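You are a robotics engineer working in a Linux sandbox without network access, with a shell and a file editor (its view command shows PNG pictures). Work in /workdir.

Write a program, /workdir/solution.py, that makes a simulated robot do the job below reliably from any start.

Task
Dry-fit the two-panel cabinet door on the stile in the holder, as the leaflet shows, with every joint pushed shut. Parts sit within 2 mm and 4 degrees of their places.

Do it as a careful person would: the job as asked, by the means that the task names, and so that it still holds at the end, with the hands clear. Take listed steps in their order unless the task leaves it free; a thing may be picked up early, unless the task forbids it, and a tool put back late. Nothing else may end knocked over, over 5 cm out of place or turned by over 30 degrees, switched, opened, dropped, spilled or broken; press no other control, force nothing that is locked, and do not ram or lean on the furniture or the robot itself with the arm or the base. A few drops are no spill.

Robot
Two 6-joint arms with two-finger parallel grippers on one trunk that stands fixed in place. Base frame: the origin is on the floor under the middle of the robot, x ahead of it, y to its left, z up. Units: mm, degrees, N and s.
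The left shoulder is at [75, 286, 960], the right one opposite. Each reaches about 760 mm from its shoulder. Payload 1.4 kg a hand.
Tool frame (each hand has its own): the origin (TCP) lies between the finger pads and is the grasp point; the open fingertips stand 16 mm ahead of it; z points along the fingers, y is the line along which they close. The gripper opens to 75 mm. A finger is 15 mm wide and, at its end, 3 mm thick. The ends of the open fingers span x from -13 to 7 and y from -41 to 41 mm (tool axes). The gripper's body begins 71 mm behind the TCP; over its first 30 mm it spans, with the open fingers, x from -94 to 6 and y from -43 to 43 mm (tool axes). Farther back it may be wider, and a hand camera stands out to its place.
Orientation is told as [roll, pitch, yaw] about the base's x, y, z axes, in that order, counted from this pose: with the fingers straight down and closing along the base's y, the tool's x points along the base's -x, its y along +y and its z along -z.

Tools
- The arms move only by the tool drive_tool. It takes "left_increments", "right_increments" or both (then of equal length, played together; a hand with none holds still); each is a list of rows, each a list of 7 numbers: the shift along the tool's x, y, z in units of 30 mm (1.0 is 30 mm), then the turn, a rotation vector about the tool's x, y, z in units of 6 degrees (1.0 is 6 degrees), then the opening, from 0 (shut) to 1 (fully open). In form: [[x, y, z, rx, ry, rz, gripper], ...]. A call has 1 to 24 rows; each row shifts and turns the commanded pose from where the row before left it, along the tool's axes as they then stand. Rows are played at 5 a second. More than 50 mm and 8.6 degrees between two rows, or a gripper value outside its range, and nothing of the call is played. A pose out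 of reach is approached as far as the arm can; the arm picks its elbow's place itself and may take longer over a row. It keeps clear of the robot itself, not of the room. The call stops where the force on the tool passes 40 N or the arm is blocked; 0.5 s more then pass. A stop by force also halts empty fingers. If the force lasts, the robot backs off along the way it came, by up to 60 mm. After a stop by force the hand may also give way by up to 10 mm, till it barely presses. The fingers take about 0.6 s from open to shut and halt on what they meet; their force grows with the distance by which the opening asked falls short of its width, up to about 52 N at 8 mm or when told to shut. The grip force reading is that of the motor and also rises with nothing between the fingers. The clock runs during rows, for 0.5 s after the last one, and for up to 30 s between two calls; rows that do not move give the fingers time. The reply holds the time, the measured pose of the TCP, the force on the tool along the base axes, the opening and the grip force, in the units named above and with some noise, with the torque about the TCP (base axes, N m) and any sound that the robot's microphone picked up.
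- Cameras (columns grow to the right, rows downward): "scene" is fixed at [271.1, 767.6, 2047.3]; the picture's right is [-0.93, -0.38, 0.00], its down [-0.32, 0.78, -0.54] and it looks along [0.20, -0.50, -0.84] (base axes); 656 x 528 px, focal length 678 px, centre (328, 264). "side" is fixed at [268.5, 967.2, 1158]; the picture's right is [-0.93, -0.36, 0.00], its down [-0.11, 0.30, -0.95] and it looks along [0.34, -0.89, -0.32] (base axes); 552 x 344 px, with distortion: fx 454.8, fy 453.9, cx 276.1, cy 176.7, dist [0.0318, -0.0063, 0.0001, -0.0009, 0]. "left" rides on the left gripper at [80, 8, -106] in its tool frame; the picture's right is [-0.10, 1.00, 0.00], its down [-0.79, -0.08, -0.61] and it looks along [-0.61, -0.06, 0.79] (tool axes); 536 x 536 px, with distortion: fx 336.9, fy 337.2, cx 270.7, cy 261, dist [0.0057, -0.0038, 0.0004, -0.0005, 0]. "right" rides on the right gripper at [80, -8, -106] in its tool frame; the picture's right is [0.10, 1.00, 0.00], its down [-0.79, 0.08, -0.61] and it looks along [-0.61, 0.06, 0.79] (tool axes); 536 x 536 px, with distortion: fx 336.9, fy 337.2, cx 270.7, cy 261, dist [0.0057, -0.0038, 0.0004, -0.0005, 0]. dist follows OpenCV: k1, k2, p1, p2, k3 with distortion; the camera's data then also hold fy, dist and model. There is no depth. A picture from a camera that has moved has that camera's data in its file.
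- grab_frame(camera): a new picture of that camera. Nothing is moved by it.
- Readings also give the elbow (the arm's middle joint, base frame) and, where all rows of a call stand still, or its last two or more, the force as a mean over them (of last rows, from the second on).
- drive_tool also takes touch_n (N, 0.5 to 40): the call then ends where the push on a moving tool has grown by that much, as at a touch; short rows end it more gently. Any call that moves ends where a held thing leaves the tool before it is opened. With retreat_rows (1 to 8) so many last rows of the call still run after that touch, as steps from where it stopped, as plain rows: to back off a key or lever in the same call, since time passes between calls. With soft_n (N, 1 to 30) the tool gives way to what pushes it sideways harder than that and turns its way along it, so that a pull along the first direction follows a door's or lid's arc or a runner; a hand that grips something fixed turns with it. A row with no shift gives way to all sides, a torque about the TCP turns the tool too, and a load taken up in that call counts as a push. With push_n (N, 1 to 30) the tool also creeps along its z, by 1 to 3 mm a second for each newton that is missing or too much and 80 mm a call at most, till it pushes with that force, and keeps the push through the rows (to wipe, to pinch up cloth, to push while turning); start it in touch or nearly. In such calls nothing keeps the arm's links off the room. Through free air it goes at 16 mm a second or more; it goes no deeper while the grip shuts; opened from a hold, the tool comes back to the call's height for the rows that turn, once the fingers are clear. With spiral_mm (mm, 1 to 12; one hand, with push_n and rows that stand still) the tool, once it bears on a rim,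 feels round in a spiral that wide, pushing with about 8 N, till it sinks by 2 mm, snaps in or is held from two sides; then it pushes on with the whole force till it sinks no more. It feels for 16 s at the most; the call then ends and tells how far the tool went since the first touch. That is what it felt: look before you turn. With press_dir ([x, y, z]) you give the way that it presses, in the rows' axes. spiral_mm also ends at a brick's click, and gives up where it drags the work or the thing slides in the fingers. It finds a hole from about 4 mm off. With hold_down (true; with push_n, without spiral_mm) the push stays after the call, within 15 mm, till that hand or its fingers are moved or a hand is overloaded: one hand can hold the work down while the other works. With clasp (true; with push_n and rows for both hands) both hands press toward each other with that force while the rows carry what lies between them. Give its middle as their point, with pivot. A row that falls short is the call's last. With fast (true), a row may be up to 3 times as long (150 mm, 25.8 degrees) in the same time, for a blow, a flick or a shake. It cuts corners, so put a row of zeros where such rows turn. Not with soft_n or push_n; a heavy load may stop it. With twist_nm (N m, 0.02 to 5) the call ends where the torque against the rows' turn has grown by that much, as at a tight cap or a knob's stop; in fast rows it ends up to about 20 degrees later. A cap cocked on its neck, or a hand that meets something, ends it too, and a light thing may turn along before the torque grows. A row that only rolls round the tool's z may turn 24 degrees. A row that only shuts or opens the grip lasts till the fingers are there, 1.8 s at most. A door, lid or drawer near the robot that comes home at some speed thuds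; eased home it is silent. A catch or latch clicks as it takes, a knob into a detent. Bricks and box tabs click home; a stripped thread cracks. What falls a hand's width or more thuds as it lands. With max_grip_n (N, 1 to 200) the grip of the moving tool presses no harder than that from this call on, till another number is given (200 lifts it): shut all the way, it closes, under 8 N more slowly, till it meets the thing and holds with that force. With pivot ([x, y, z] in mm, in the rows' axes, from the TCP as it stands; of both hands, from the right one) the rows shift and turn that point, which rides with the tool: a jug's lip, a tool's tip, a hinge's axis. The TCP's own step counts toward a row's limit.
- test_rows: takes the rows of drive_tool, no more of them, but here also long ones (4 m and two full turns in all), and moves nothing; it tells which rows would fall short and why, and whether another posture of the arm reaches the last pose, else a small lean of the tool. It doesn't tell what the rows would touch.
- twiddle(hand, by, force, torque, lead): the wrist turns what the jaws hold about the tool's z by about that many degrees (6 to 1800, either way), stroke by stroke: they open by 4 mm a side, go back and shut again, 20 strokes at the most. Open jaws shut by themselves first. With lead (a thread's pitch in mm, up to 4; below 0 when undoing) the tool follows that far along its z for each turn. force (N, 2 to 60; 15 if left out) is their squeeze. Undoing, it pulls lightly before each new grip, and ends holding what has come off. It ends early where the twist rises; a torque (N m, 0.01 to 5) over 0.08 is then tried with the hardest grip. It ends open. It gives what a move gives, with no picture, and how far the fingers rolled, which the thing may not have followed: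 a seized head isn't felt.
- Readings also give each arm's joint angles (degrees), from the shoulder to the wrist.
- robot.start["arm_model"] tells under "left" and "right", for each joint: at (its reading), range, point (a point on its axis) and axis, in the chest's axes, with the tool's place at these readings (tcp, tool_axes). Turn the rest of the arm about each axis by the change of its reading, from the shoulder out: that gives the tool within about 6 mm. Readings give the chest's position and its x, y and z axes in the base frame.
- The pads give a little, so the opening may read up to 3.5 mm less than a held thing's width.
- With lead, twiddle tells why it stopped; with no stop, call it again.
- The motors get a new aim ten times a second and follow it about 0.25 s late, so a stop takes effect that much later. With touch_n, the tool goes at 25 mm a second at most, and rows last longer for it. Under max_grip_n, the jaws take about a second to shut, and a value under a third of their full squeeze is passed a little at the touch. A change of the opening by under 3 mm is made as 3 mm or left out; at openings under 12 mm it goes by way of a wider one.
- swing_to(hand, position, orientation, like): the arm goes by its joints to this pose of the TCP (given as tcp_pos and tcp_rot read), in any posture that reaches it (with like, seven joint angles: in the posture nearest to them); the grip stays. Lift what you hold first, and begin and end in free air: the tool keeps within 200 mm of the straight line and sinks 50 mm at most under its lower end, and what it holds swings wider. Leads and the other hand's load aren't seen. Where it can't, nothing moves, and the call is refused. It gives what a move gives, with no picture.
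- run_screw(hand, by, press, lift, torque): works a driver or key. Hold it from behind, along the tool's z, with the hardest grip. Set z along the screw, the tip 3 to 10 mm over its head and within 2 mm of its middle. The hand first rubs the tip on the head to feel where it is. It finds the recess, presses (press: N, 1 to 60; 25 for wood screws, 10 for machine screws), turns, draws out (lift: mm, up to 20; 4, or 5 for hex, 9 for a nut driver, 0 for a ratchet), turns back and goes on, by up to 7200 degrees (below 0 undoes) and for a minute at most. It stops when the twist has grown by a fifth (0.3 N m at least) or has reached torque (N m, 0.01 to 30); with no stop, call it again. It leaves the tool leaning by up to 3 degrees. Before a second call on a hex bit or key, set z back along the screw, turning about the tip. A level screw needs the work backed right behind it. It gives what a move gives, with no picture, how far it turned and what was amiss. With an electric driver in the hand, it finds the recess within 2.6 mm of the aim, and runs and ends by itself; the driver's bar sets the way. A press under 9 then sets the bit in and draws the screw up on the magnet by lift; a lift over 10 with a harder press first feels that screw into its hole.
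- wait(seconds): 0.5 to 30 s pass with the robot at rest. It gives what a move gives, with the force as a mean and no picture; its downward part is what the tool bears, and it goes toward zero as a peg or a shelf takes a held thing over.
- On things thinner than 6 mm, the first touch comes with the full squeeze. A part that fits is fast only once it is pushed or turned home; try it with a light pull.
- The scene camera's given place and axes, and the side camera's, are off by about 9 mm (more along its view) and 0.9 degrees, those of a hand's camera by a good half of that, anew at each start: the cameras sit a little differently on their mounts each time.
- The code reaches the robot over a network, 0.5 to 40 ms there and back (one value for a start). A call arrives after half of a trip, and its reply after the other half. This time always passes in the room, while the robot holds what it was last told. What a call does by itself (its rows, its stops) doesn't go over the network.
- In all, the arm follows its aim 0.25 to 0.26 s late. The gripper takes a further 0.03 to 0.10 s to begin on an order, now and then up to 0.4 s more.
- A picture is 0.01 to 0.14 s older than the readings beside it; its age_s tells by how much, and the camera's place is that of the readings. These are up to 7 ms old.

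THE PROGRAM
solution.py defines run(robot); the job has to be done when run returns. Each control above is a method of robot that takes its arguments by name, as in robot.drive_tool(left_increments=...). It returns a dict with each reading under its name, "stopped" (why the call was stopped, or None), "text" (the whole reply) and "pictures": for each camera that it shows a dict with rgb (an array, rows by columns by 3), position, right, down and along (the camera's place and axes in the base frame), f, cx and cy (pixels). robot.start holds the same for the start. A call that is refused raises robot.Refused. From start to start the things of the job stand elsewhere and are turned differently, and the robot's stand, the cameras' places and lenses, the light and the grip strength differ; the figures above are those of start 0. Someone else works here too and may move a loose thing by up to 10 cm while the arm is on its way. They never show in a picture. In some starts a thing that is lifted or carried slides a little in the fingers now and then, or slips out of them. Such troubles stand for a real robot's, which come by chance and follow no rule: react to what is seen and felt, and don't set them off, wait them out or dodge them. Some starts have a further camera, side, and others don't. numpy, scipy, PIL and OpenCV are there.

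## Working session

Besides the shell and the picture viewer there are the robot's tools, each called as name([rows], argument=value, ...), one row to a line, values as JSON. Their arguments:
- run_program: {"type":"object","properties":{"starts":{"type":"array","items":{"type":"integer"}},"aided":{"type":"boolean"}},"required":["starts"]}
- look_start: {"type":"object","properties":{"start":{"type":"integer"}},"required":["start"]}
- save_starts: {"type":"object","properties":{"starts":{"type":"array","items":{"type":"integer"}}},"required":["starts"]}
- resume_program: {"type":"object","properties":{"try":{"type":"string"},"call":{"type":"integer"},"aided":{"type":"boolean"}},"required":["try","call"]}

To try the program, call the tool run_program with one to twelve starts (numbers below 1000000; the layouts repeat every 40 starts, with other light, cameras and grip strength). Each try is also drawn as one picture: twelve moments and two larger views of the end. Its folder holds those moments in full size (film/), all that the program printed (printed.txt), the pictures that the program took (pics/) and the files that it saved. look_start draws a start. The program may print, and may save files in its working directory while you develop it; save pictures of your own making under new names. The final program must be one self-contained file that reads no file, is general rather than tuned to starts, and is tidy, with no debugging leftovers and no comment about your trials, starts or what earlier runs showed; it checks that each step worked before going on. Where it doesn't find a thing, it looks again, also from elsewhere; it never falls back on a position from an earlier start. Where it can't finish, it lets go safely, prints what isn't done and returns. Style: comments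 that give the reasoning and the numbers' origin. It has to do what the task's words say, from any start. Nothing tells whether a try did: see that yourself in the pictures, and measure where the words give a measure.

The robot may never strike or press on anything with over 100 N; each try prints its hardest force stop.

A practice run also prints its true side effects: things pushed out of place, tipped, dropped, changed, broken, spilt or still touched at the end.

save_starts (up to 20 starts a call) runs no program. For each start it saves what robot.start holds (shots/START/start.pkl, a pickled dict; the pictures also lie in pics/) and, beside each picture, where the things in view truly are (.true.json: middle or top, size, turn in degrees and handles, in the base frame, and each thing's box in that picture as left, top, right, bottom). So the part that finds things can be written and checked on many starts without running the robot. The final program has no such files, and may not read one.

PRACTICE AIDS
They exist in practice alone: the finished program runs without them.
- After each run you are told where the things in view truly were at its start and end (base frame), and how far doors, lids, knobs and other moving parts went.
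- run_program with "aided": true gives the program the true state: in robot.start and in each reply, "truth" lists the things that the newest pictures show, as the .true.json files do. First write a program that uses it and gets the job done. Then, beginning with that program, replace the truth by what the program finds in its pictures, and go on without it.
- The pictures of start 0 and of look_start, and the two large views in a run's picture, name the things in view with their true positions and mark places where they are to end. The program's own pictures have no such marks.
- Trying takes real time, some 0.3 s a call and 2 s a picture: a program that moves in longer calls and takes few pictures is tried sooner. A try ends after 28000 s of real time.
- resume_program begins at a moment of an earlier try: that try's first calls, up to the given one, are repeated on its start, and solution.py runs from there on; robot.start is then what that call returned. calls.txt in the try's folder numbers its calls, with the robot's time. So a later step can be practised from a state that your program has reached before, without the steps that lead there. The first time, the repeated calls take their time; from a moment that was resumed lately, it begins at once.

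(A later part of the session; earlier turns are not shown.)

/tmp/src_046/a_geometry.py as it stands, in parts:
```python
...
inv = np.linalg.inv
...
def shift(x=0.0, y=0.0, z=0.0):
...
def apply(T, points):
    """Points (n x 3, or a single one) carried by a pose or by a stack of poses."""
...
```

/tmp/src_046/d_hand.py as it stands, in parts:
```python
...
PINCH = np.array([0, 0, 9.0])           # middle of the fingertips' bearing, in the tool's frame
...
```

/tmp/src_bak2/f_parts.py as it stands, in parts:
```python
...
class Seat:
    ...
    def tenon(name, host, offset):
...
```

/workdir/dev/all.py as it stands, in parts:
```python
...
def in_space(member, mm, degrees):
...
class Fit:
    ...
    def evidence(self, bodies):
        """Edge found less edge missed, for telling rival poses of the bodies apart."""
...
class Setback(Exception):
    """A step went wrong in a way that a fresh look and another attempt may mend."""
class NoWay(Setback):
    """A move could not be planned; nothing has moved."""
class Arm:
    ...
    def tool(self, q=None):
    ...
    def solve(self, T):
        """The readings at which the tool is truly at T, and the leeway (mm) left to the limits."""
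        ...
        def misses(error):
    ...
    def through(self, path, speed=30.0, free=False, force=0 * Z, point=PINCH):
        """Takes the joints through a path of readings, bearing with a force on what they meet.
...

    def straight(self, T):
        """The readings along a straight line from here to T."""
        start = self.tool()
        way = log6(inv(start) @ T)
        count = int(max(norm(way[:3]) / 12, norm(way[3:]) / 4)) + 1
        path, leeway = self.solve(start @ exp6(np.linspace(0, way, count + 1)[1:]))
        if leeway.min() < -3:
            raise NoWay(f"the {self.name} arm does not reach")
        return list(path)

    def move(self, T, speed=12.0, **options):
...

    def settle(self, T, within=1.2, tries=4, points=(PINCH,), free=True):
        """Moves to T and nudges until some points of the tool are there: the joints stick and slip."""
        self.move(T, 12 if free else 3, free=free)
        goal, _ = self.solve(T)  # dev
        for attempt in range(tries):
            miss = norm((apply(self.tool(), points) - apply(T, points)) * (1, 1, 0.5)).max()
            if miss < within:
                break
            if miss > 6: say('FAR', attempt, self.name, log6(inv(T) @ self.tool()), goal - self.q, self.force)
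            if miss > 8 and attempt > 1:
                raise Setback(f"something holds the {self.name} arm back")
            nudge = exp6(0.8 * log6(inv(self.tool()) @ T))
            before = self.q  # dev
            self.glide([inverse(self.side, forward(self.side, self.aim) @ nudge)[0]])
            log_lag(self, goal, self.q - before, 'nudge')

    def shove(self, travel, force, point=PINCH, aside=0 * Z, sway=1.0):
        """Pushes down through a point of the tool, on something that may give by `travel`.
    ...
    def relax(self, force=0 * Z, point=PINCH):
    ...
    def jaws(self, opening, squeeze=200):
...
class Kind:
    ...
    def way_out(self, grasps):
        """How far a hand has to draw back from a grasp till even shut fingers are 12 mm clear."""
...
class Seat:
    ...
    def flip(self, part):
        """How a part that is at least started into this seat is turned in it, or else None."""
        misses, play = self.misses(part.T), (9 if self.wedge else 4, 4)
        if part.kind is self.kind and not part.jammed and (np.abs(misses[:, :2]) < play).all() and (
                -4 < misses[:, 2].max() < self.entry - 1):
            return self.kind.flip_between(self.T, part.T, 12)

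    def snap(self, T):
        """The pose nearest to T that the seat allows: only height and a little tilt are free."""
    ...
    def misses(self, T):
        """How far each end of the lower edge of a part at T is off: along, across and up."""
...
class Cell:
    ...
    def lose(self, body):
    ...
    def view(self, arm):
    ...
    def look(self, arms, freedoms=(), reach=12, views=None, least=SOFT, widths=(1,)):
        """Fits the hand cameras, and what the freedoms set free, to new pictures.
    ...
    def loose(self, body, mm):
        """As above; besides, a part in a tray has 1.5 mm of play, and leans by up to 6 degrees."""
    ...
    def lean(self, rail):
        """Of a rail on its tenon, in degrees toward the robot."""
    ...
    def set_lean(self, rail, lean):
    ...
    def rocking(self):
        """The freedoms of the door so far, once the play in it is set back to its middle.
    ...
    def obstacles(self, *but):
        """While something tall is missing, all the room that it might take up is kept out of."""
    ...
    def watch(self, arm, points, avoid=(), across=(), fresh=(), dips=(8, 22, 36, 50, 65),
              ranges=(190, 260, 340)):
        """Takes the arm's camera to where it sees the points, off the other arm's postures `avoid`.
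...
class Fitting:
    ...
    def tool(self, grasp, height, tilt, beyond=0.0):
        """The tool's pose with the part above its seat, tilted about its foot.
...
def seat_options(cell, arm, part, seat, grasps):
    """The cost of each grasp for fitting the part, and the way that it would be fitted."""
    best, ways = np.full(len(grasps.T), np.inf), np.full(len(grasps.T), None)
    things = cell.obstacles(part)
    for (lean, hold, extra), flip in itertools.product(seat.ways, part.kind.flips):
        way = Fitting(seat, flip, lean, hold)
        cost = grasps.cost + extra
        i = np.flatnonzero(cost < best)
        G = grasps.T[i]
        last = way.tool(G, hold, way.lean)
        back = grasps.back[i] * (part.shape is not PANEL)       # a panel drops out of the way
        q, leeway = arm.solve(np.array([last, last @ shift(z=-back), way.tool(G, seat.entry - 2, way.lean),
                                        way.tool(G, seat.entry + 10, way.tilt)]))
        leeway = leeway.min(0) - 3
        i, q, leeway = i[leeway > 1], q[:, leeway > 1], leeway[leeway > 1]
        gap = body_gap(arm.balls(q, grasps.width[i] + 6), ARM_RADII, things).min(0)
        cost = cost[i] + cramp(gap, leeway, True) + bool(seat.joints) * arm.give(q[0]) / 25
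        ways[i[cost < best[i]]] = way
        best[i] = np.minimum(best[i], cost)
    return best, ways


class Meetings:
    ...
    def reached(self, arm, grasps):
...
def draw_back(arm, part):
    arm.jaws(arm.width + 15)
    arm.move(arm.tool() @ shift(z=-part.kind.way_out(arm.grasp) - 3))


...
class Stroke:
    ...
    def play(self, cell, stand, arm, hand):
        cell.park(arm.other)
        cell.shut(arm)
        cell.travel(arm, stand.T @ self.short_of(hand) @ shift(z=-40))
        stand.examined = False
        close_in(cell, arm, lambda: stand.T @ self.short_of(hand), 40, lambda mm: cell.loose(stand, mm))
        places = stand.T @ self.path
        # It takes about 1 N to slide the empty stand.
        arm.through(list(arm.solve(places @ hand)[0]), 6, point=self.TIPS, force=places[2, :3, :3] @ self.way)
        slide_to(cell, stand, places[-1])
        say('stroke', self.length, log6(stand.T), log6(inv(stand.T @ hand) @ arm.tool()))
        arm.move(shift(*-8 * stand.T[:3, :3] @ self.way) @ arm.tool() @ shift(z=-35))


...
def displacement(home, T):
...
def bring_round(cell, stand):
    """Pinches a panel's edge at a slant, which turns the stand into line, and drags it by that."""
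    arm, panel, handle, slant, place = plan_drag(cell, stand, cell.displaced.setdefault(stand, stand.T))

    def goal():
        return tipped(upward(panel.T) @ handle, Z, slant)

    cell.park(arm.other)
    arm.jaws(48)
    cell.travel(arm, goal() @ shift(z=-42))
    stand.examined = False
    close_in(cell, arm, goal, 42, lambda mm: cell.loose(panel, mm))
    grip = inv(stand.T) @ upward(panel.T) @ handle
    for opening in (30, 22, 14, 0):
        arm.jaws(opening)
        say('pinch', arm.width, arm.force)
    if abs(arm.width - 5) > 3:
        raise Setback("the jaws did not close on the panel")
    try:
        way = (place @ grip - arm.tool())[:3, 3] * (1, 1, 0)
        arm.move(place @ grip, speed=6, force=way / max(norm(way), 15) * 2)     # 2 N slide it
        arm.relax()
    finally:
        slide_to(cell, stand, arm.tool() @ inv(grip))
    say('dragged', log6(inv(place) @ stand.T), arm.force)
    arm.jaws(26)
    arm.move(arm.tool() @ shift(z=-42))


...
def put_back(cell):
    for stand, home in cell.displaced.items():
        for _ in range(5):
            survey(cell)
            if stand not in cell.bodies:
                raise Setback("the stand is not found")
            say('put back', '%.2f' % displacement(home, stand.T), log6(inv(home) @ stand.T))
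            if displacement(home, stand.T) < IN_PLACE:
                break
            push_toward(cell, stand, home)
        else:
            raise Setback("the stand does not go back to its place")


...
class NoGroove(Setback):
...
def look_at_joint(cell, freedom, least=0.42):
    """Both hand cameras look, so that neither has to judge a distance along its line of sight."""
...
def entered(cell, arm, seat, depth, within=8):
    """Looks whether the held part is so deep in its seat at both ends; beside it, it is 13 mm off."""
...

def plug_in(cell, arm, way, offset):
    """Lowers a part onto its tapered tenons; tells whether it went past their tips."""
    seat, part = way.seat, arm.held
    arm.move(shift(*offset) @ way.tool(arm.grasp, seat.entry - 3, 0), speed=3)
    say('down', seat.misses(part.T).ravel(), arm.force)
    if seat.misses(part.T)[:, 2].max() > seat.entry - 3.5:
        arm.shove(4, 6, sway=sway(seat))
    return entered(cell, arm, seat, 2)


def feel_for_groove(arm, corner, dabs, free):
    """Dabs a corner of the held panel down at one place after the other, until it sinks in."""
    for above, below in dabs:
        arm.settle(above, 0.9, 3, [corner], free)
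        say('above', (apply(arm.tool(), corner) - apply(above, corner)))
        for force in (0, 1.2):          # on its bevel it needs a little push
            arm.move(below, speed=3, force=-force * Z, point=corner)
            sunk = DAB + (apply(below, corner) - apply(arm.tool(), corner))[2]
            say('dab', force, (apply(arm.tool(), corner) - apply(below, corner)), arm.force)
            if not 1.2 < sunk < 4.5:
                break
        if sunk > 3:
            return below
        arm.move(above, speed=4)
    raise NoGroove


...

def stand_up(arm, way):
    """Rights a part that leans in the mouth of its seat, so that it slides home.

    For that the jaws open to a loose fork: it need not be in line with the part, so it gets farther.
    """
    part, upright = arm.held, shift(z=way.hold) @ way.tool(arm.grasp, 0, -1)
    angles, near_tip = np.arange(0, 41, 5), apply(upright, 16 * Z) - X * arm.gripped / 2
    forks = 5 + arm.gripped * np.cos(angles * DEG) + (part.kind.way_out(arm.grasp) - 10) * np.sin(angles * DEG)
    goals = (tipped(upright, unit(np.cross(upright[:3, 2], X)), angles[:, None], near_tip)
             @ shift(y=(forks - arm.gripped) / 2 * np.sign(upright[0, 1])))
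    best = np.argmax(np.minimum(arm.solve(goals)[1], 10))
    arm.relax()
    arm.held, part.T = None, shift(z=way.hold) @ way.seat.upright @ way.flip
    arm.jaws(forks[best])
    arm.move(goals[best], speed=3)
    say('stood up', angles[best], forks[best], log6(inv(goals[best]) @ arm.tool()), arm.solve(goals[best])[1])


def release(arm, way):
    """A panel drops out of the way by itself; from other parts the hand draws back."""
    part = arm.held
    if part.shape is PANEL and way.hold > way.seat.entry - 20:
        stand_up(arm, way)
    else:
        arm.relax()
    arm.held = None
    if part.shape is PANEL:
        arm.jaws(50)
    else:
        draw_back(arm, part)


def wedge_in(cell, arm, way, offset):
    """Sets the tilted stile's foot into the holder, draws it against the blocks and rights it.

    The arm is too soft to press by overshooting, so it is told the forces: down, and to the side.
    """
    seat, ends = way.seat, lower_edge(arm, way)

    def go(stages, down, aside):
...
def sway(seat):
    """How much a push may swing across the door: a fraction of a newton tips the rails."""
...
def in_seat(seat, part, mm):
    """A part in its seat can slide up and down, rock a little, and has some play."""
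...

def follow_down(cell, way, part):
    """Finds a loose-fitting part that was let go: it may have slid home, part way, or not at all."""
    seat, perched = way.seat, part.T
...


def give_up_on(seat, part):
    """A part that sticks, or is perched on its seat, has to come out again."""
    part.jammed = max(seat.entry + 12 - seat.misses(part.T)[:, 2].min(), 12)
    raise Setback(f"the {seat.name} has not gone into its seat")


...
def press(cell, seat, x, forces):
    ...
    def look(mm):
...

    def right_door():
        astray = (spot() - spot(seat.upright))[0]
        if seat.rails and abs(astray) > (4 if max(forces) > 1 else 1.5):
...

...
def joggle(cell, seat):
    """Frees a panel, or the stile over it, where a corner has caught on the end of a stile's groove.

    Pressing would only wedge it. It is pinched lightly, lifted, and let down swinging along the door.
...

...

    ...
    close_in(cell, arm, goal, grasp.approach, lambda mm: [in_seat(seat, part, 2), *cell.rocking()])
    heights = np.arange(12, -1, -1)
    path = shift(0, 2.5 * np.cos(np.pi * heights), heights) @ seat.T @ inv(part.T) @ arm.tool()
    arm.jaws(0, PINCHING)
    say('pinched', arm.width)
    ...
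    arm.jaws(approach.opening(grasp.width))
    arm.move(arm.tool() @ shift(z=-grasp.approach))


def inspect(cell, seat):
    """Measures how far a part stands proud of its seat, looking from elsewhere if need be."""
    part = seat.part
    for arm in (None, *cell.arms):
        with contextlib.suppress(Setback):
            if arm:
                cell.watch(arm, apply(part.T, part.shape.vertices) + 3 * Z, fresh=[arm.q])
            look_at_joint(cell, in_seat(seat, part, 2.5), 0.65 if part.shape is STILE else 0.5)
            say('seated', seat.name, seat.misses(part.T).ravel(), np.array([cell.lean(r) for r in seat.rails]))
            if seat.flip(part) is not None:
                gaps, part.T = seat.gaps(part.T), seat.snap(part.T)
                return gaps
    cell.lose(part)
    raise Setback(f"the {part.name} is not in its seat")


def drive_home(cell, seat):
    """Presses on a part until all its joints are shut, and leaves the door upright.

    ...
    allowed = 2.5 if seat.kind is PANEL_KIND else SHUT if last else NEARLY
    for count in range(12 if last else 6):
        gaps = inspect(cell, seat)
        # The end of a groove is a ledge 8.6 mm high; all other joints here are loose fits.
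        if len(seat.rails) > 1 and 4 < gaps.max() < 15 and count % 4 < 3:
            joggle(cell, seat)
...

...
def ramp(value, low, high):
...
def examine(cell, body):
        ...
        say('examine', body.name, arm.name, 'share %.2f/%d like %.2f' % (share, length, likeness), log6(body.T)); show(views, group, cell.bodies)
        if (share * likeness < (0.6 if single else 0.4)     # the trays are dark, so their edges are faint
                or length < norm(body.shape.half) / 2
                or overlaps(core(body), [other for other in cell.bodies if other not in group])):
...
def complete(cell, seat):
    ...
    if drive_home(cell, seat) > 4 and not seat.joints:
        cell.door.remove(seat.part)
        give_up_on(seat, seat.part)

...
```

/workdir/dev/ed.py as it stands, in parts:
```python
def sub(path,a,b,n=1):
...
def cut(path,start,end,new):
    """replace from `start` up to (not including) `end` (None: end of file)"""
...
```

```bash
cd /workdir; cp -r src /tmp/src_before_049; PYTHONPATH=dev python3 - <<'E'
from ed import *
# --- retreats
sub('e','''    def straight(self, T):
        """The readings along a straight line from here to T."""''','''    def straight(self, T, all_the_way=True):
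        """The readings along a straight line from here to T, or as far as the arm reaches."""''')
sub('e','''        if leeway.min() < -3:
            raise NoWay(f"the {self.name} arm does not reach")
        return list(path)
''','''        reached = np.logical_and.accumulate(leeway > -3)
        if not reached[-1 if all_the_way else 0]:
            raise NoWay(f"the {self.name} arm does not reach")
        return list(path[reached])
''')
sub('e','''    def settle(self, T, within''','''    def retreat(self, T):
        self.through(self.straight(T, False), 12)

    def settle(self, T, within''')
sub('i','arm.move(arm.tool() @ shift(z=-part.kind.way_out(arm.grasp) - 3))','arm.retreat(arm.tool() @ shift(z=-part.kind.way_out(arm.grasp) - 3))')
sub('i','arm.move(shift(*-8 * stand.T[:3, :3] @ self.way) @ arm.tool() @ shift(z=-35))','arm.retreat(shift(*-8 * stand.T[:3, :3] @ self.way) @ arm.tool() @ shift(z=-35))')
sub('i','''    arm.jaws(26)
    arm.move(arm.tool() @ shift(z=-42))''','''    arm.jaws(26)
    arm.retreat(arm.tool() @ shift(z=-42))''')
sub('j','''    right_door()
    arm.move(shift(z=20) @ arm.tool())''','''    right_door()
    arm.retreat(shift(z=20) @ arm.tool())''')
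sub('j','''    arm.move(arm.tool() @ shift(z=-grasp.approach))''','''    arm.retreat(goal() @ shift(z=-grasp.approach))''')
# --- panels
sub('j','def stand_up(arm, way):','def stand_up(cell, arm, way):')
sub('j','''    arm.move(goals[best], speed=3)
''','''    arm.move(goals[best], speed=3)
    for rail in way.seat.rails:
        cell.set_lean(rail, 0)
''')
cut('j','def release(arm, way):','def wedge_in(','''def release(cell, arm, way):
    """A panel drops out of the way by itself; from other parts the hand draws back.

    The arm first stops bearing the weight, or a finger under the part would lever it up again.
    """
    part = arm.held
    if part.shape is PANEL and way.hold > way.seat.entry - 20:
        stand_up(cell, arm, way)
    else:
        arm.held = None
        arm.relax()
    if part.shape is PANEL:
        arm.jaws(50)
    else:
        draw_back(arm, part)


''')
sub('j','    release(arm, way)\n','    release(cell, arm, way)\n')
cut('j','def follow_down(','def give_up_on(','''def viewpoints(cell, part):
    """Moves one hand's camera after the other, for as long as a part is not seen well enough."""
    yield
    for arm in cell.arms:
        with contextlib.suppress(Setback):
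            cell.watch(arm, apply(part.T, part.shape.vertices) + 3 * Z, fresh=[arm.q])
            yield


def follow_down(cell, way, part):
    """Finds a loose-fitting part that was let go: it may have slid home, part way, or not at all."""
    seat, perched = way.seat, part.T
    for _ in viewpoints(cell, part):
        part.T, results = seat.T @ way.flip, []         # there it would hide the most of the door
        views = [cell.view(arm) for arm in cell.arms]
        cell.look(cell.arms, cell.rocking() if cell.door else (), 24, views, widths=(1, 2, 4))
        for height in (None, *np.arange(0, seat.misses(perched)[:, 2].max() + 4, 8)):
            part.T = perched if height is None else seat.T @ shift(z=height) @ way.flip
            fit = Fit(views, [part], cell.bodies, [in_space(part, 3, 4) if height is None
                                                   else in_seat(seat, part, 3)], 12)
            results.append((fit.evidence([part]) * (0.9 if height is None else 1), part.T))
        evidence, part.T = max(results, key=lambda result: result[0])
        say('followed', np.array([e for e, _ in results]), seat.misses(part.T).ravel())
        if evidence > 0:
            return
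        part.T = perched
    cell.lose(part)
    raise Setback(f"the {part.name} is gone from its seat")


''')
cut('j','def inspect(','def drive_home(','''def inspect(cell, seat):
    """Measures how far a part stands proud of its seat."""
    part, seen = seat.part, False
    for _ in viewpoints(cell, part):
        with contextlib.suppress(Setback):
            look_at_joint(cell, in_seat(seat, part, 2.5), 0.65 if part.shape is STILE else 0.5)
            say('seated', seat.name, seat.misses(part.T).ravel(), np.array([cell.lean(r) for r in seat.rails]))
            if seat.flip(part) is not None:
                gaps, part.T = seat.gaps(part.T), seat.snap(part.T)
                return gaps
            seen = True
    if seen:
        give_up_on(cell, seat, part)
    cell.lose(part)
    raise Setback(f"the {part.name} is not in its seat")


''')
sub('j','''def give_up_on(seat, part):
    """A part that sticks, or is perched on its seat, has to come out again."""
''','''def give_up_on(cell, seat, part):
    """A part that sticks, or is perched on its seat, has to come out again."""
    cell.door[:] = [other for other in cell.door if other is not part]
''')
sub('j','            give_up_on(seat, part)\n','            give_up_on(cell, seat, part)\n')
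sub('l','''        cell.door.remove(seat.part)
        give_up_on(seat, seat.part)''','''        give_up_on(cell, seat, seat.part)''')
# --- top stile
cut('j','def plug_in(','def feel_for_groove(','''def swinging(heights, amplitude):
    """Steps down through the heights, to and fro along the door, and ends in the middle."""
    return shift(0, amplitude * (-1) ** np.arange(len(heights)) * (heights > heights[-1]), heights)


def plug_in(cell, arm, way, offset):
    """Lowers a part onto its tapered tenons; tells whether it went past their tips."""
    seat, part = way.seat, arm.held
    goal = shift(*offset) @ way.tool(arm.grasp, seat.entry - 3, 0)
    arm.move(goal, speed=3)
    say('down', seat.misses(part.T).ravel(), arm.force)
    if seat.misses(part.T)[:, 2].max() > seat.entry - 3.5:
        if len(seat.joints) > 1:        # pressed harder it would only tilt, so it is rubbed on
            path = shift(np.sin(2 * np.arange(9))) @ swinging(np.linspace(2, 0, 9), np.linspace(2, 5.5, 9))
            arm.through(list(arm.solve(path @ goal)[0]), 4, force=-1.5 * Z)
            say('rubbed', seat.misses(part.T).ravel(), arm.force)
        else:
            arm.shove(4, 6, sway=sway(seat))
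    return entered(cell, arm, seat, 2)


''')
sub('j','''    heights = np.arange(12, -1, -1)
    path = shift(0, 2.5 * np.cos(np.pi * heights), heights) @ seat.T @ inv(part.T) @ arm.tool()
''','''    path = swinging(np.linspace(14, 0, 14), 3) @ seat.T @ inv(part.T) @ arm.tool()
''')
sub('j','''    """Frees a panel, or the stile over it, where a corner has caught on the end of a stile's groove.
''','''    """Frees a panel, or the stile over it, that has caught on a groove's end or a tenon's tip.
''')
sub('j','''    for count in range(12 if last else 6):
        gaps = inspect(cell, seat)
        # The end of a groove is a ledge 8.6 mm high; all other joints here are loose fits.
        if len(seat.rails) > 1 and 4 < gaps.max() < 15 and count % 4 < 3:''','''    for count in range(12 if last else 3 if seat.wedge else 6):
        gaps = inspect(cell, seat)
        # A groove's end is a ledge 8.6 mm high, a tenon stands 19.5; all other joints here are loose.
        if len(seat.rails) > 1 and 4 < gaps.max() < (24 if last else 15) and count % 4 < 3:''')
sub('f','''        if part.kind is self.kind and not part.jammed and (np.abs(misses[:, :2]) < play).all() and (
                -4 < misses[:, 2].max() < self.entry - 1):''','''        # Of several joints, one may still be perched on its tenon.
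        height = min(misses[:, 2].max(), misses[:, 2].mean() + 3 if len(self.joints) > 1 else np.inf)
        if part.kind is self.kind and not part.jammed and (np.abs(misses[:, :2]) < play).all() and (
                -4 < height < self.entry - 1):''')
sub('h','''        cost = grasps.cost + extra
''','''        cost = grasps.cost + extra + seesaw
''')
sub('h','''    things = cell.obstacles(part)
    for (lean, hold, extra)''','''    things = cell.obstacles(part)
    # Let go with a finger under its middle, a stile on its tenons tips, and one end jumps off.
    seesaw = (len(seat.joints) > 1) * (grasps.width > 30) * ramp(np.abs(apply(grasps.T, PINCH)[:, 0]), 58, 40)
    for (lean, hold, extra)''')
# --- examine
sub('k','''        if (share * likeness < (0.6 if single else 0.4)     # the trays are dark, so their edges are faint
                or length''','''        # The dark trays' edges are faint; in front of a known body the colours tell little.
        if (share * likeness < (0.6 if single and share < 0.88 else 0.35 if single else 0.4)
                or length''')
# --- stand
sub('i','''            if displacement(home, stand.T) < IN_PLACE:
                break''','''            if displacement(home, stand.T) < IN_PLACE + 0.04 * cell.setbacks:
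                break''')
E
grep -n "def ramp" -A3 src/*.py; grep -n "def shift" -A8 src/a_geometry.py; sed -n 1,60p src/d_hand.py
```

```text
src/k_finding.py:16:def ramp(value, low, high):
src/k_finding.py-17-    return np.clip((value - low) / (high - low), 0, 1)
src/k_finding.py-18-
src/k_finding.py-19-
56:def shift(x=0.0, y=0.0, z=0.0):
57-    return pose(EYE, np.stack(np.broadcast_arrays(x, y, z), -1))
58-
59-
60-def apply(T, points):
61-    """Points (n x 3, or a single one) carried by a pose or by a stack of poses."""
62-    points = np.asarray(points, float)
63-    if points.ndim == 1:
64-        return T[..., :3, :3] @ points + T[..., :3, 3]


# ---------------------------------------------------------------------------
# The robot's own shape and kinematics; side is +1 for the left arm, -1 for the right
# ---------------------------------------------------------------------------

# Joint ranges and link lengths are those of robot.start["arm_model"], without its idle joint;
# the elbow is not taken past straight, nor the wrist to where its axes line up.
LOW = np.array([-148, -88, 16, -88, 10, -118.0])
HIGH = np.array([173, 118, 175, 88, 170, 118.0])
LOWEST, HIGHEST = LOW - (0, 0, 0, 0, 7, 0), HIGH + (0, 0, 0, 0, 7, 0)        # for their aims
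UPPER_ARM, FOREARM, ELBOW_CRANK, WRIST = 264.0, 245.0, 60.0, 74.2
TOOL = np.array([44.0, 0, 166])         # from where the last two axes cross to the TCP
OPEN = 75.0
PINCH = np.array([0, 0, 9.0])           # middle of the fingertips' bearing, in the tool's frame
FINGERTIP = np.array([5.0, 1.63, 16])   # the tip's corner nearest the camera, off the pad's face


def links(side, q):
    """The frames after each joint, and lastly the tool's, for angles q (... x 6)."""
    q = np.moveaxis(np.asarray(q, float), -1, 0)
    frames = [pose(rz(-side * q[0]), (60, 300 * side, 960))]
    for R, step in ((ry(q[1]), (20, 0, 0)), (ry(q[2]), (0, 0, UPPER_ARM)),
                    (ry(q[3]), (-ELBOW_CRANK, 0, FOREARM)),
                    (rx(side * (90 - q[4])), (0, 0, WRIST)),
                    (rz(-side * q[5]), (0, 0, 0)), (EYE, TOOL)):
        frames.append(frames[-1] @ pose(R, step))
    return frames


def forward(side, q):
    return links(side, q)[-1]


def inverse(side, T):
    """The one set of angles for each pose, and how many mm the arm could stretch farther."""
    R = T[..., :3, :3]
    w = T[..., :3, 3] - R @ TOOL - (60, 300 * side, 960)
    heading = np.arctan2(w[..., 1], w[..., 0])
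    M = rz(-heading / DEG) @ R
    pitch = (np.arctan2(M[..., 0, 2], M[..., 2, 2]) + 1) % (2 * np.pi) - 1
    out = norm(w[..., :2]) - 20 - WRIST * np.sin(pitch)
    up = w[..., 2] - WRIST * np.cos(pitch)
    fore, span = np.hypot(FOREARM, ELBOW_CRANK), np.hypot(out, up)
    # The elbow keeps a bend of 9 degrees: a straight arm can no longer be steered along itself.
    bend = np.arccos(np.clip((span ** 2 - UPPER_ARM ** 2 - fore ** 2) / (2 * UPPER_ARM * fore),
                             -1, np.cos(9 * DEG)))
    q2 = np.arctan2(out, up) - np.arctan2(fore * np.sin(bend), UPPER_ARM + fore * np.cos(bend))
    q3 = bend + np.arctan2(ELBOW_CRANK, FOREARM)
    q5 = np.pi / 2 + side * np.arcsin(np.clip(M[..., 1, 2], -1, 1))
    q6 = -side * np.arctan2(M[..., 1, 0], M[..., 1, 1])
    q = np.stack([-side * heading, q2, q3, pitch - q2 - q3, q5, q6], -1)
    return q / DEG, UPPER_ARM + fore - 2 - span


def torques(side, q, points, force):
    """What each joint bears (N m) when the arm exerts a force at a point, or at each of several."""
    frames = links(side, q)
    ways = (-side * Z, Y, Y, Y, -side * X, -side * Z)
    axes = np.array([f[:3, :3] @ way for f, way in zip(frames, ways)])
```

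```bash
cd /workdir; cat src/c_vision.py | sed -n 95,248p; cat dev/hook.py; cat rs
```

```text
    def profiles(self, offsets):
        """Edge strength across each sample at the given offsets in pixels, and the gain there."""
        if not len(self.P):
            return np.zeros((2, 0, len(offsets)))
        where = (self.uv[:, None] + offsets[:, None] * self.normal[:, None]).astype(np.float32)
        gx, gy = [cv2.remap(g, where, None, cv2.INTER_LINEAR) for g in self.view.slopes]
        nx, ny = self.normal.T.astype(np.float32)[:, :, None, None]
        across = gx * nx + gy * ny
        strength = norm(across)
        wrong = norm(gy * nx - gx * ny) > 0.5 * strength
        wrong |= self.darker_outside[:, None] & (across[..., 0] + across[..., 1] > 0)
        faint = 1.8 if self.body.shape.colour == "brown" else 1       # dark wood on a dark bench
        return np.array([np.where(wrong, 0.1 * strength, strength),
                         faint * cv2.remap(self.view.gain, where, None, cv2.INTER_NEAREST)])


class Freedom:
    """Views and bodies that may be off together: by spread @ x in a frame, with x ~ N(0, 1)."""

    def __init__(self, members, frame, spread, vital=True):
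        spread = np.array(spread, float)
        self.members, self.frame = members, frame.copy()
        self.vital = vital              # a look is of no use unless it bears these members out
        self.spread = np.diag(spread)[:, spread > 0] if spread.ndim == 1 else spread
        self.x = np.zeros(self.spread.shape[1])

    def motion(self):
        return self.frame @ exp6(self.spread @ self.x) @ inv(self.frame)

    def jacobian(self, edges):
        sign = (edges.body in self.members) - (edges.view in self.members)
        R, origin = self.frame[:3, :3], self.frame[:3, 3]
        turning = np.cross(edges.P - origin, edges.rate) * DEG
        return sign * np.hstack([edges.rate @ R, turning @ R]) @ self.spread


def on_bench(body, mm, degrees):
    return Freedom([body], pose(EYE, body.T[:3, 3]), [mm, mm, 0, 0, 0, degrees])


def in_space(member, mm, degrees):
    return Freedom([member], member.T, [mm] * 3 + [degrees] * 3)


class Fit:
    """Moves the members of the freedoms to where the edges of `bodies` match the views best."""

    STEP = 0.5                          # pixels between two samples of a profile
    CLUSTER = 0.2                       # neighbouring samples err together, so each counts less

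    def __init__(self, views, bodies, scene, freedoms, reach=12):
        self.views, self.bodies, self.scene, self.freedoms = views, bodies, scene, freedoms
        self.origin = {m: m.T for f in freedoms for m in f.members}
        self.x = np.zeros(sum(len(f.x) for f in freedoms))
        self.rng = np.random.default_rng(0)
        while reach > 5:
            self.improve(reach, starts=40)
            reach = reach / 2.5
        self.improve(4)
        self.improve(2.5)

    def place(self, x):
        self.x, at = x, 0
        for member, T in self.origin.items():
            member.T = T
        for freedom in self.freedoms:
            freedom.x = x[at:at + len(freedom.x)]
            at += len(freedom.x)
            motion = freedom.motion()
            for member in freedom.members:
                member.T = motion @ member.T

    def improve(self, reach, starts=1):
        """One linearised round: find the peaks across all edges, then the x that meets most."""
        self.edges = [Edges(v, b, self.scene) for v in self.views for b in self.bodies]
        offsets = np.arange(-int(reach) - 1, int(reach) + 1.01, self.STEP)
        profile, gain = np.concatenate([e.profiles(offsets) for e in self.edges], 1)
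        weight = np.concatenate([e.weight for e in self.edges])
        size = len(self.x)
        self.matched, self.information, self.score = np.zeros(len(weight)), np.eye(size), 0.0
        if not len(weight):
            return
        J = np.vstack([np.hstack([f.jacobian(e) for f in self.freedoms] + [e.P[:, :0]])
                       for e in self.edges])
        peak_at, peak_trust = self.nearest_peaks(profile, gain, offsets)
        rows = np.arange(len(weight))

        def lookup(dx):
            moved = dx @ J.T
            column = np.clip((moved - offsets[0]) / self.STEP + 0.5, 0, len(offsets) - 1).astype(int)
            return peak_at[rows, column] - moved, peak_trust[rows, column] * weight

        def merit(dx, width):
            miss, trust = lookup(dx)
            prior = ((self.x + dx) ** 2).sum(1) / 2
            return (trust / (1 + (miss / width) ** 2)).sum(1) - prior / 0.6

        dx, widths = np.zeros((1, size)), (1.2, 0.8, 0.6, 0.5)
        if starts > 1 and size:
            # Starting guesses follow the prior, cut down to what the profiles can tell.
            spread = np.eye(size) + J.T @ (J * weight[:, None]) / weight.sum() * 12 / reach ** 2
            dx = self.rng.normal(size=(1200, size)) @ np.linalg.cholesky(np.linalg.inv(spread)).T
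            dx[0] = 0
            rank = merit(dx, 1 + reach / 12)
            rank[0] = np.inf
            dx = dx[np.argsort(-rank)[:starts]]
            widths = np.geomspace(1 + reach / 8, 0.7, 7)
        for width in widths:
            miss, trust = lookup(dx)
            w = trust / (1 + (miss / (1.5 * width)) ** 2) ** 2 * self.CLUSTER / width ** 2
            H = np.swapaxes(J * w[:, :, None], 1, 2) @ J + np.eye(size)
            dx = dx + np.linalg.solve(H, ((w * miss) @ J - self.x - dx)[..., None])[..., 0]
        merits = merit(dx, 0.9)
        best = int(np.argmax(merits))
        miss, trust = lookup(dx[best:best + 1])
        self.matched = (trust / (1 + (miss / 1.2) ** 4))[0]
        self.information, self.score = H[best], merits[best]
        self.place(self.x + dx[best])

    def nearest_peaks(self, profile, gain, offsets):
        """For each offset the most attractive peak near it, and how far to trust that peak."""
        left, mid, right = profile[:, :-2], profile[:, 1:-1], profile[:, 2:]
        height = np.where((mid >= left) & (mid > right) & (mid > 2), mid * gain[:, 1:-1], 0)
        place = offsets[1:-1] + self.STEP / 2 * (left - right) / np.minimum(left - 2 * mid + right,
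                                                                            -1e-6)
        # Wood grain gives slopes of up to about 5 levels a pixel, true edges mostly over 12.
        trust = np.minimum(height / 12, 1) ** 1.5 * np.sqrt(
            height / np.maximum(cv2.dilate(height, np.ones((1, 13))), 1e-6))
        order = np.argsort(-height, axis=1)[:, :min(2 + len(offsets) // 10, 10)]
        place, trust = (np.take_along_axis(a, order, 1)[:, None] for a in (place, trust))
        pick = (trust / (1.5 + np.abs(place - offsets[:, None]))).argmax(2)
        return (np.take_along_axis(place[:, 0], pick, 1), np.take_along_axis(trust[:, 0], pick, 1))

    def support(self, bodies=None, view=None):
        """The share of the expected edge length that was found, and that length in samples."""
        found = expected = at = 0
        for e in self.edges:
            if (bodies is None or e.body in bodies) and view in (None, e.view):
                found += self.matched[at:at + len(e.weight)].sum()
                expected += e.weight.sum()
            at += len(e.weight)
        return found / max(expected, 1e-6), expected

    def evidence(self, bodies):
        """Edge found less edge missed, for telling rival poses of the bodies apart."""
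        share, length = self.support(bodies)
        return (share - 0.4) * length

    def covariance(self, freedom):
        """Of the freedom's shift and turn, in its own frame."""
        at = sum(len(f.x) for f in self.freedoms[:self.freedoms.index(freedom)])
        part = slice(at, at + len(freedom.x))
        return freedom.spread @ np.linalg.inv(self.information)[part, part] @ freedom.spread.T
"""development logging: overlays of every look, trace of every call"""
from sim import *
import core
LOG=open('trace.txt','w'); N=[0,0]
def say(*a): print(f'[{N[1]}]',*a,file=LOG,flush=True)
core.say=say
_look=Cell.look
def look(self,arms,freedoms=(),reach=12,views=None,least=SOFT,widths=(1,)):
    t=time.time(); before={b:b.T for b in self.bodies}
    fit=_look(self,arms,freedoms,reach,views,least,widths); N[0]+=1; freedoms=fit.freedoms[:len(freedoms)]
    ims=[]; at=0
    for v in fit.views:
        im=cv2.resize(v.rgb[:,:,::-1],None,fx=3,fy=3,interpolation=cv2.INTER_CUBIC); c=[]
        for e in fit.edges:
            if e.view is not v: continue
            for u,m,w in zip(e.uv,fit.matched[at:],e.weight): cv2.circle(im,(int((u[0]+.5)*3),int((u[1]+.5)*3)),1,(0,255,0) if m>.45*w else (0,0,255),-1)
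            at+=len(e.uv)
            if freedoms and e.body is freedoms[0].members[0] and len(e.uv): c=e.uv
        ims.append(cv2.resize(im,None,fx=1/3,fy=1/3,interpolation=cv2.INTER_AREA))
        x,y=np.clip((np.mean(c,0) if len(c) else v.centre)*3-268,0,np.array(im.shape[1::-1])-536).astype(int); ims.append(im[y:y+536,x:x+536])
    mosaic(ims,2,f'L{N[0]:03d}.jpg')
    say(f'look L{N[0]:03d}',[a.name for a in arms],fit.found,'sup %.2f/%d'%fit.support(),*['| %s %.2f/%d'%(f.members[0].name,*fit.support(f.members))+' '+str(f.spread@f.x) for f in freedoms],'cam %.1f/%.1f'%tuple(np.max([norm((f.spread@f.x).reshape(2,3)) for f in fit.freedoms[len(freedoms):]],0)),'%.1fs'%(time.time()-t))
    return fit
Cell.look=look
class Spy:
    def __init__(s,robot): s.r=robot; s.start=robot.start; s.Refused=robot.Refused; s.truth=None; s.last={}; s.seen={}
    def __getattr__(s,n):
        def f(**k):
            r=getattr(s.r,n)(**k); N[1]+=1
            if n=='grab_frame' and k['camera'] in ('scene','side'):
                if k['camera'] not in s.last: pickle.dump(r['pictures'][k['camera']],open(k['camera']+'.pkl','wb'))
                s.last.update(r['pictures'])
            if r.get('truth'):
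                s.truth=r['truth']
                for t in s.truth:
                    if t['name'] in ('tenon block','panel stand'):
                        p=np.r_[t['centre'],t['yaw']]; o=s.seen.setdefault(t['name'],p)
                        if norm(p-o)>2.5: say('MOVED',t['name'],p-o); s.seen[t['name']]=p
            extra=[l for l in r['text'].split('\n') if l and not l.startswith(('clock','left_','right_','chest','left joints','right joints','stops so far'))] if n!='grab_frame' else ''
            if extra: say(n,extra)
            return r
        return f
def true(cell,name):
    return [(t['centre'],t['yaw'],t['tilt']) for t in cell.robot.truth or [] if name in t['name']]
def show(views,bodies,scene):
    N[0]+=1; mosaic([draw(v,bodies,scene,2,col=(0,0,255)) for v in views],1,f'L{N[0]:03d}.jpg'); say(f'show L{N[0]:03d}')
core.show=show
_survey=core.survey
def survey(cell):
    try: _survey(cell)
    finally:
        if cell.robot.last.get('scene') and cell.scene is not None:
            v=View(cell.robot.last['scene']); v.T=cell.scene; show([v],cell.bodies,cell.bodies)
core.survey=survey
_drive=core.drive_home
def drive_home(cell,seat):
    r=_drive(cell,seat)
    say('true',r,[t for t in true(cell,seat.part.name) if norm(np.array(t[0])-seat.T[:3,3])<45])
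    return r
core.drive_home=drive_home
_complete=core.complete
def complete(cell,seat):
    dump(cell,f'state{N[1]:04d}.pkl'); _complete(cell,seat)
core.complete=complete
_regain=core.regain
def regain(cell):
    dump(cell,f'setback{N[1]:04d}.pkl'); _regain(cell)
core.regain=regain
core.true=true
def resume(robot,path,prepare=None,only=99):
    import traceback
    robot=Spy(robot); cell=undump(path,robot)
    for a in cell.arms: a.read(robot.start); a.anchor()
    try:
        todo=cell.open_seats()[:only]
        if prepare: prepare(cell)
        for seat in todo: persist(cell,functools.partial(complete,cell,seat))
        if only==99: persist(cell,functools.partial(finish,cell))
    except Exception: say(traceback.format_exc()[-1500:]); print('EXC')
    print('calls',N[1])
def go(robot):
    import traceback
    core.print=lambda *a: (say('PRINT',*a), print(*a) if 'setback' not in a[0] else 0)
    t=time.time()
    try: core.run(Spy(robot))
    except Exception: say(traceback.format_exc()[-1500:]); print('EXC')
    print('calls',N[1],'%.0fs'%(time.time()-t))
LAG=open('lag.txt','w')
def log_lag(arm,q,travel): print(arm.name,N[1],'miss',np.round(q-arm.q,2).tolist(),'lag',np.round(arm.aim-arm.q,2).tolist(),'mm %.1f'%norm((arm.tool(q)-arm.tool())[:3,3]),file=LAG,flush=True)
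core.log_lag=log_lag
def log_lag(arm,q,travel,kind='move'):
    load=arm.lead(q, Z * arm.held.kind.weight, inv(arm.grasp)[:3, 3]) if arm.held else np.zeros(6)
    print(json.dumps([arm.name,N[1],kind]+[np.round(v,3).tolist() for v in (q,travel,arm.aim,arm.q,load)]),file=LAG,flush=True)
core.log_lag=log_lag
def stand_test(robot):
    import traceback, types
    robot=Spy(robot); cell=Cell(robot)
    core.print=lambda *a: say('PRINT',*a)
    def one():
        for count in range(4):
            if not (cell.left.held or cell.right.held):
                survey(cell)
                part=min([b for b in cell.bodies if b.shape is PANEL and b.carrier],key=lambda p:min(pick_cost(cell,p),9)+p.T[0,3]/200)
                say('pick cost',pick_cost(cell,part),true(cell,'stand'))
                if pick_cost(cell,part)>.3+.2*count:
                    dump(cell,f'state{N[1]:04d}.pkl'); bring_round(cell,part.carrier); continue
                o=min([(*pick_options(cell,a,part),a) for a in cell.arms],key=lambda o:o[0].min()); i=o[0].argmin()
                take(cell,types.SimpleNamespace(arm=o[2],grasp=part.kind.grasps[i],approach=IN_LINE[0]),part)
            return put_down(cell,cell.left if cell.left.held else cell.right)
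    try:
        for arm in cell.arms: arm.anchor()
        persist(cell,functools.partial(find_holder,cell),3); cell.missing+=kit()
        for k in range(2): say('===== panel',k); persist(cell,one,3)
        say('===== back'); dump(cell,f'state{N[1]:04d}.pkl'); persist(cell,functools.partial(put_back,cell),3)
        say('end',true(cell,'stand'))
    except Exception: say(traceback.format_exc()[-1500:]); print('EXC')
    print('calls',N[1])
class Enough(Exception): pass
LIMIT=[99,0]
def regain(cell):
    dump(cell,f'setback{N[1]:04d}.pkl'); LIMIT[1]+=1
    if LIMIT[1]>=LIMIT[0]: raise Enough()
    _regain(cell)
core.regain=regain
def first(robot,n=1):
    import traceback
    core.print=lambda *a: say('PRINT',*a)
    robot=Spy(robot); cell=Cell(robot)
    try:
        for arm in cell.arms: arm.anchor()
        persist(cell,functools.partial(take_stock,cell),4)
        for seat in cell.seats[:n]: persist(cell,functools.partial(complete,cell,seat))
    except Exception: say(traceback.format_exc()[-1500:]); print('EXC')
    print('calls',N[1])
#!/bin/bash
# rs RUN STATEFILE ONLY [SETBACKS] : a stub that resumes
printf 'import os; os.environ["OMP_NUM_THREADS"]="1"\nimport sys\nsys.path.insert(0,"/workdir/dev")\nimport hook\nhook.LIMIT[0]=%s\ndef run(robot): hook.resume(robot,"/workdir/runs/%s/%s.pkl",only=%s)\n' ${4:-2} $1 $2 ${3:-99} > /workdir/solution.py
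```

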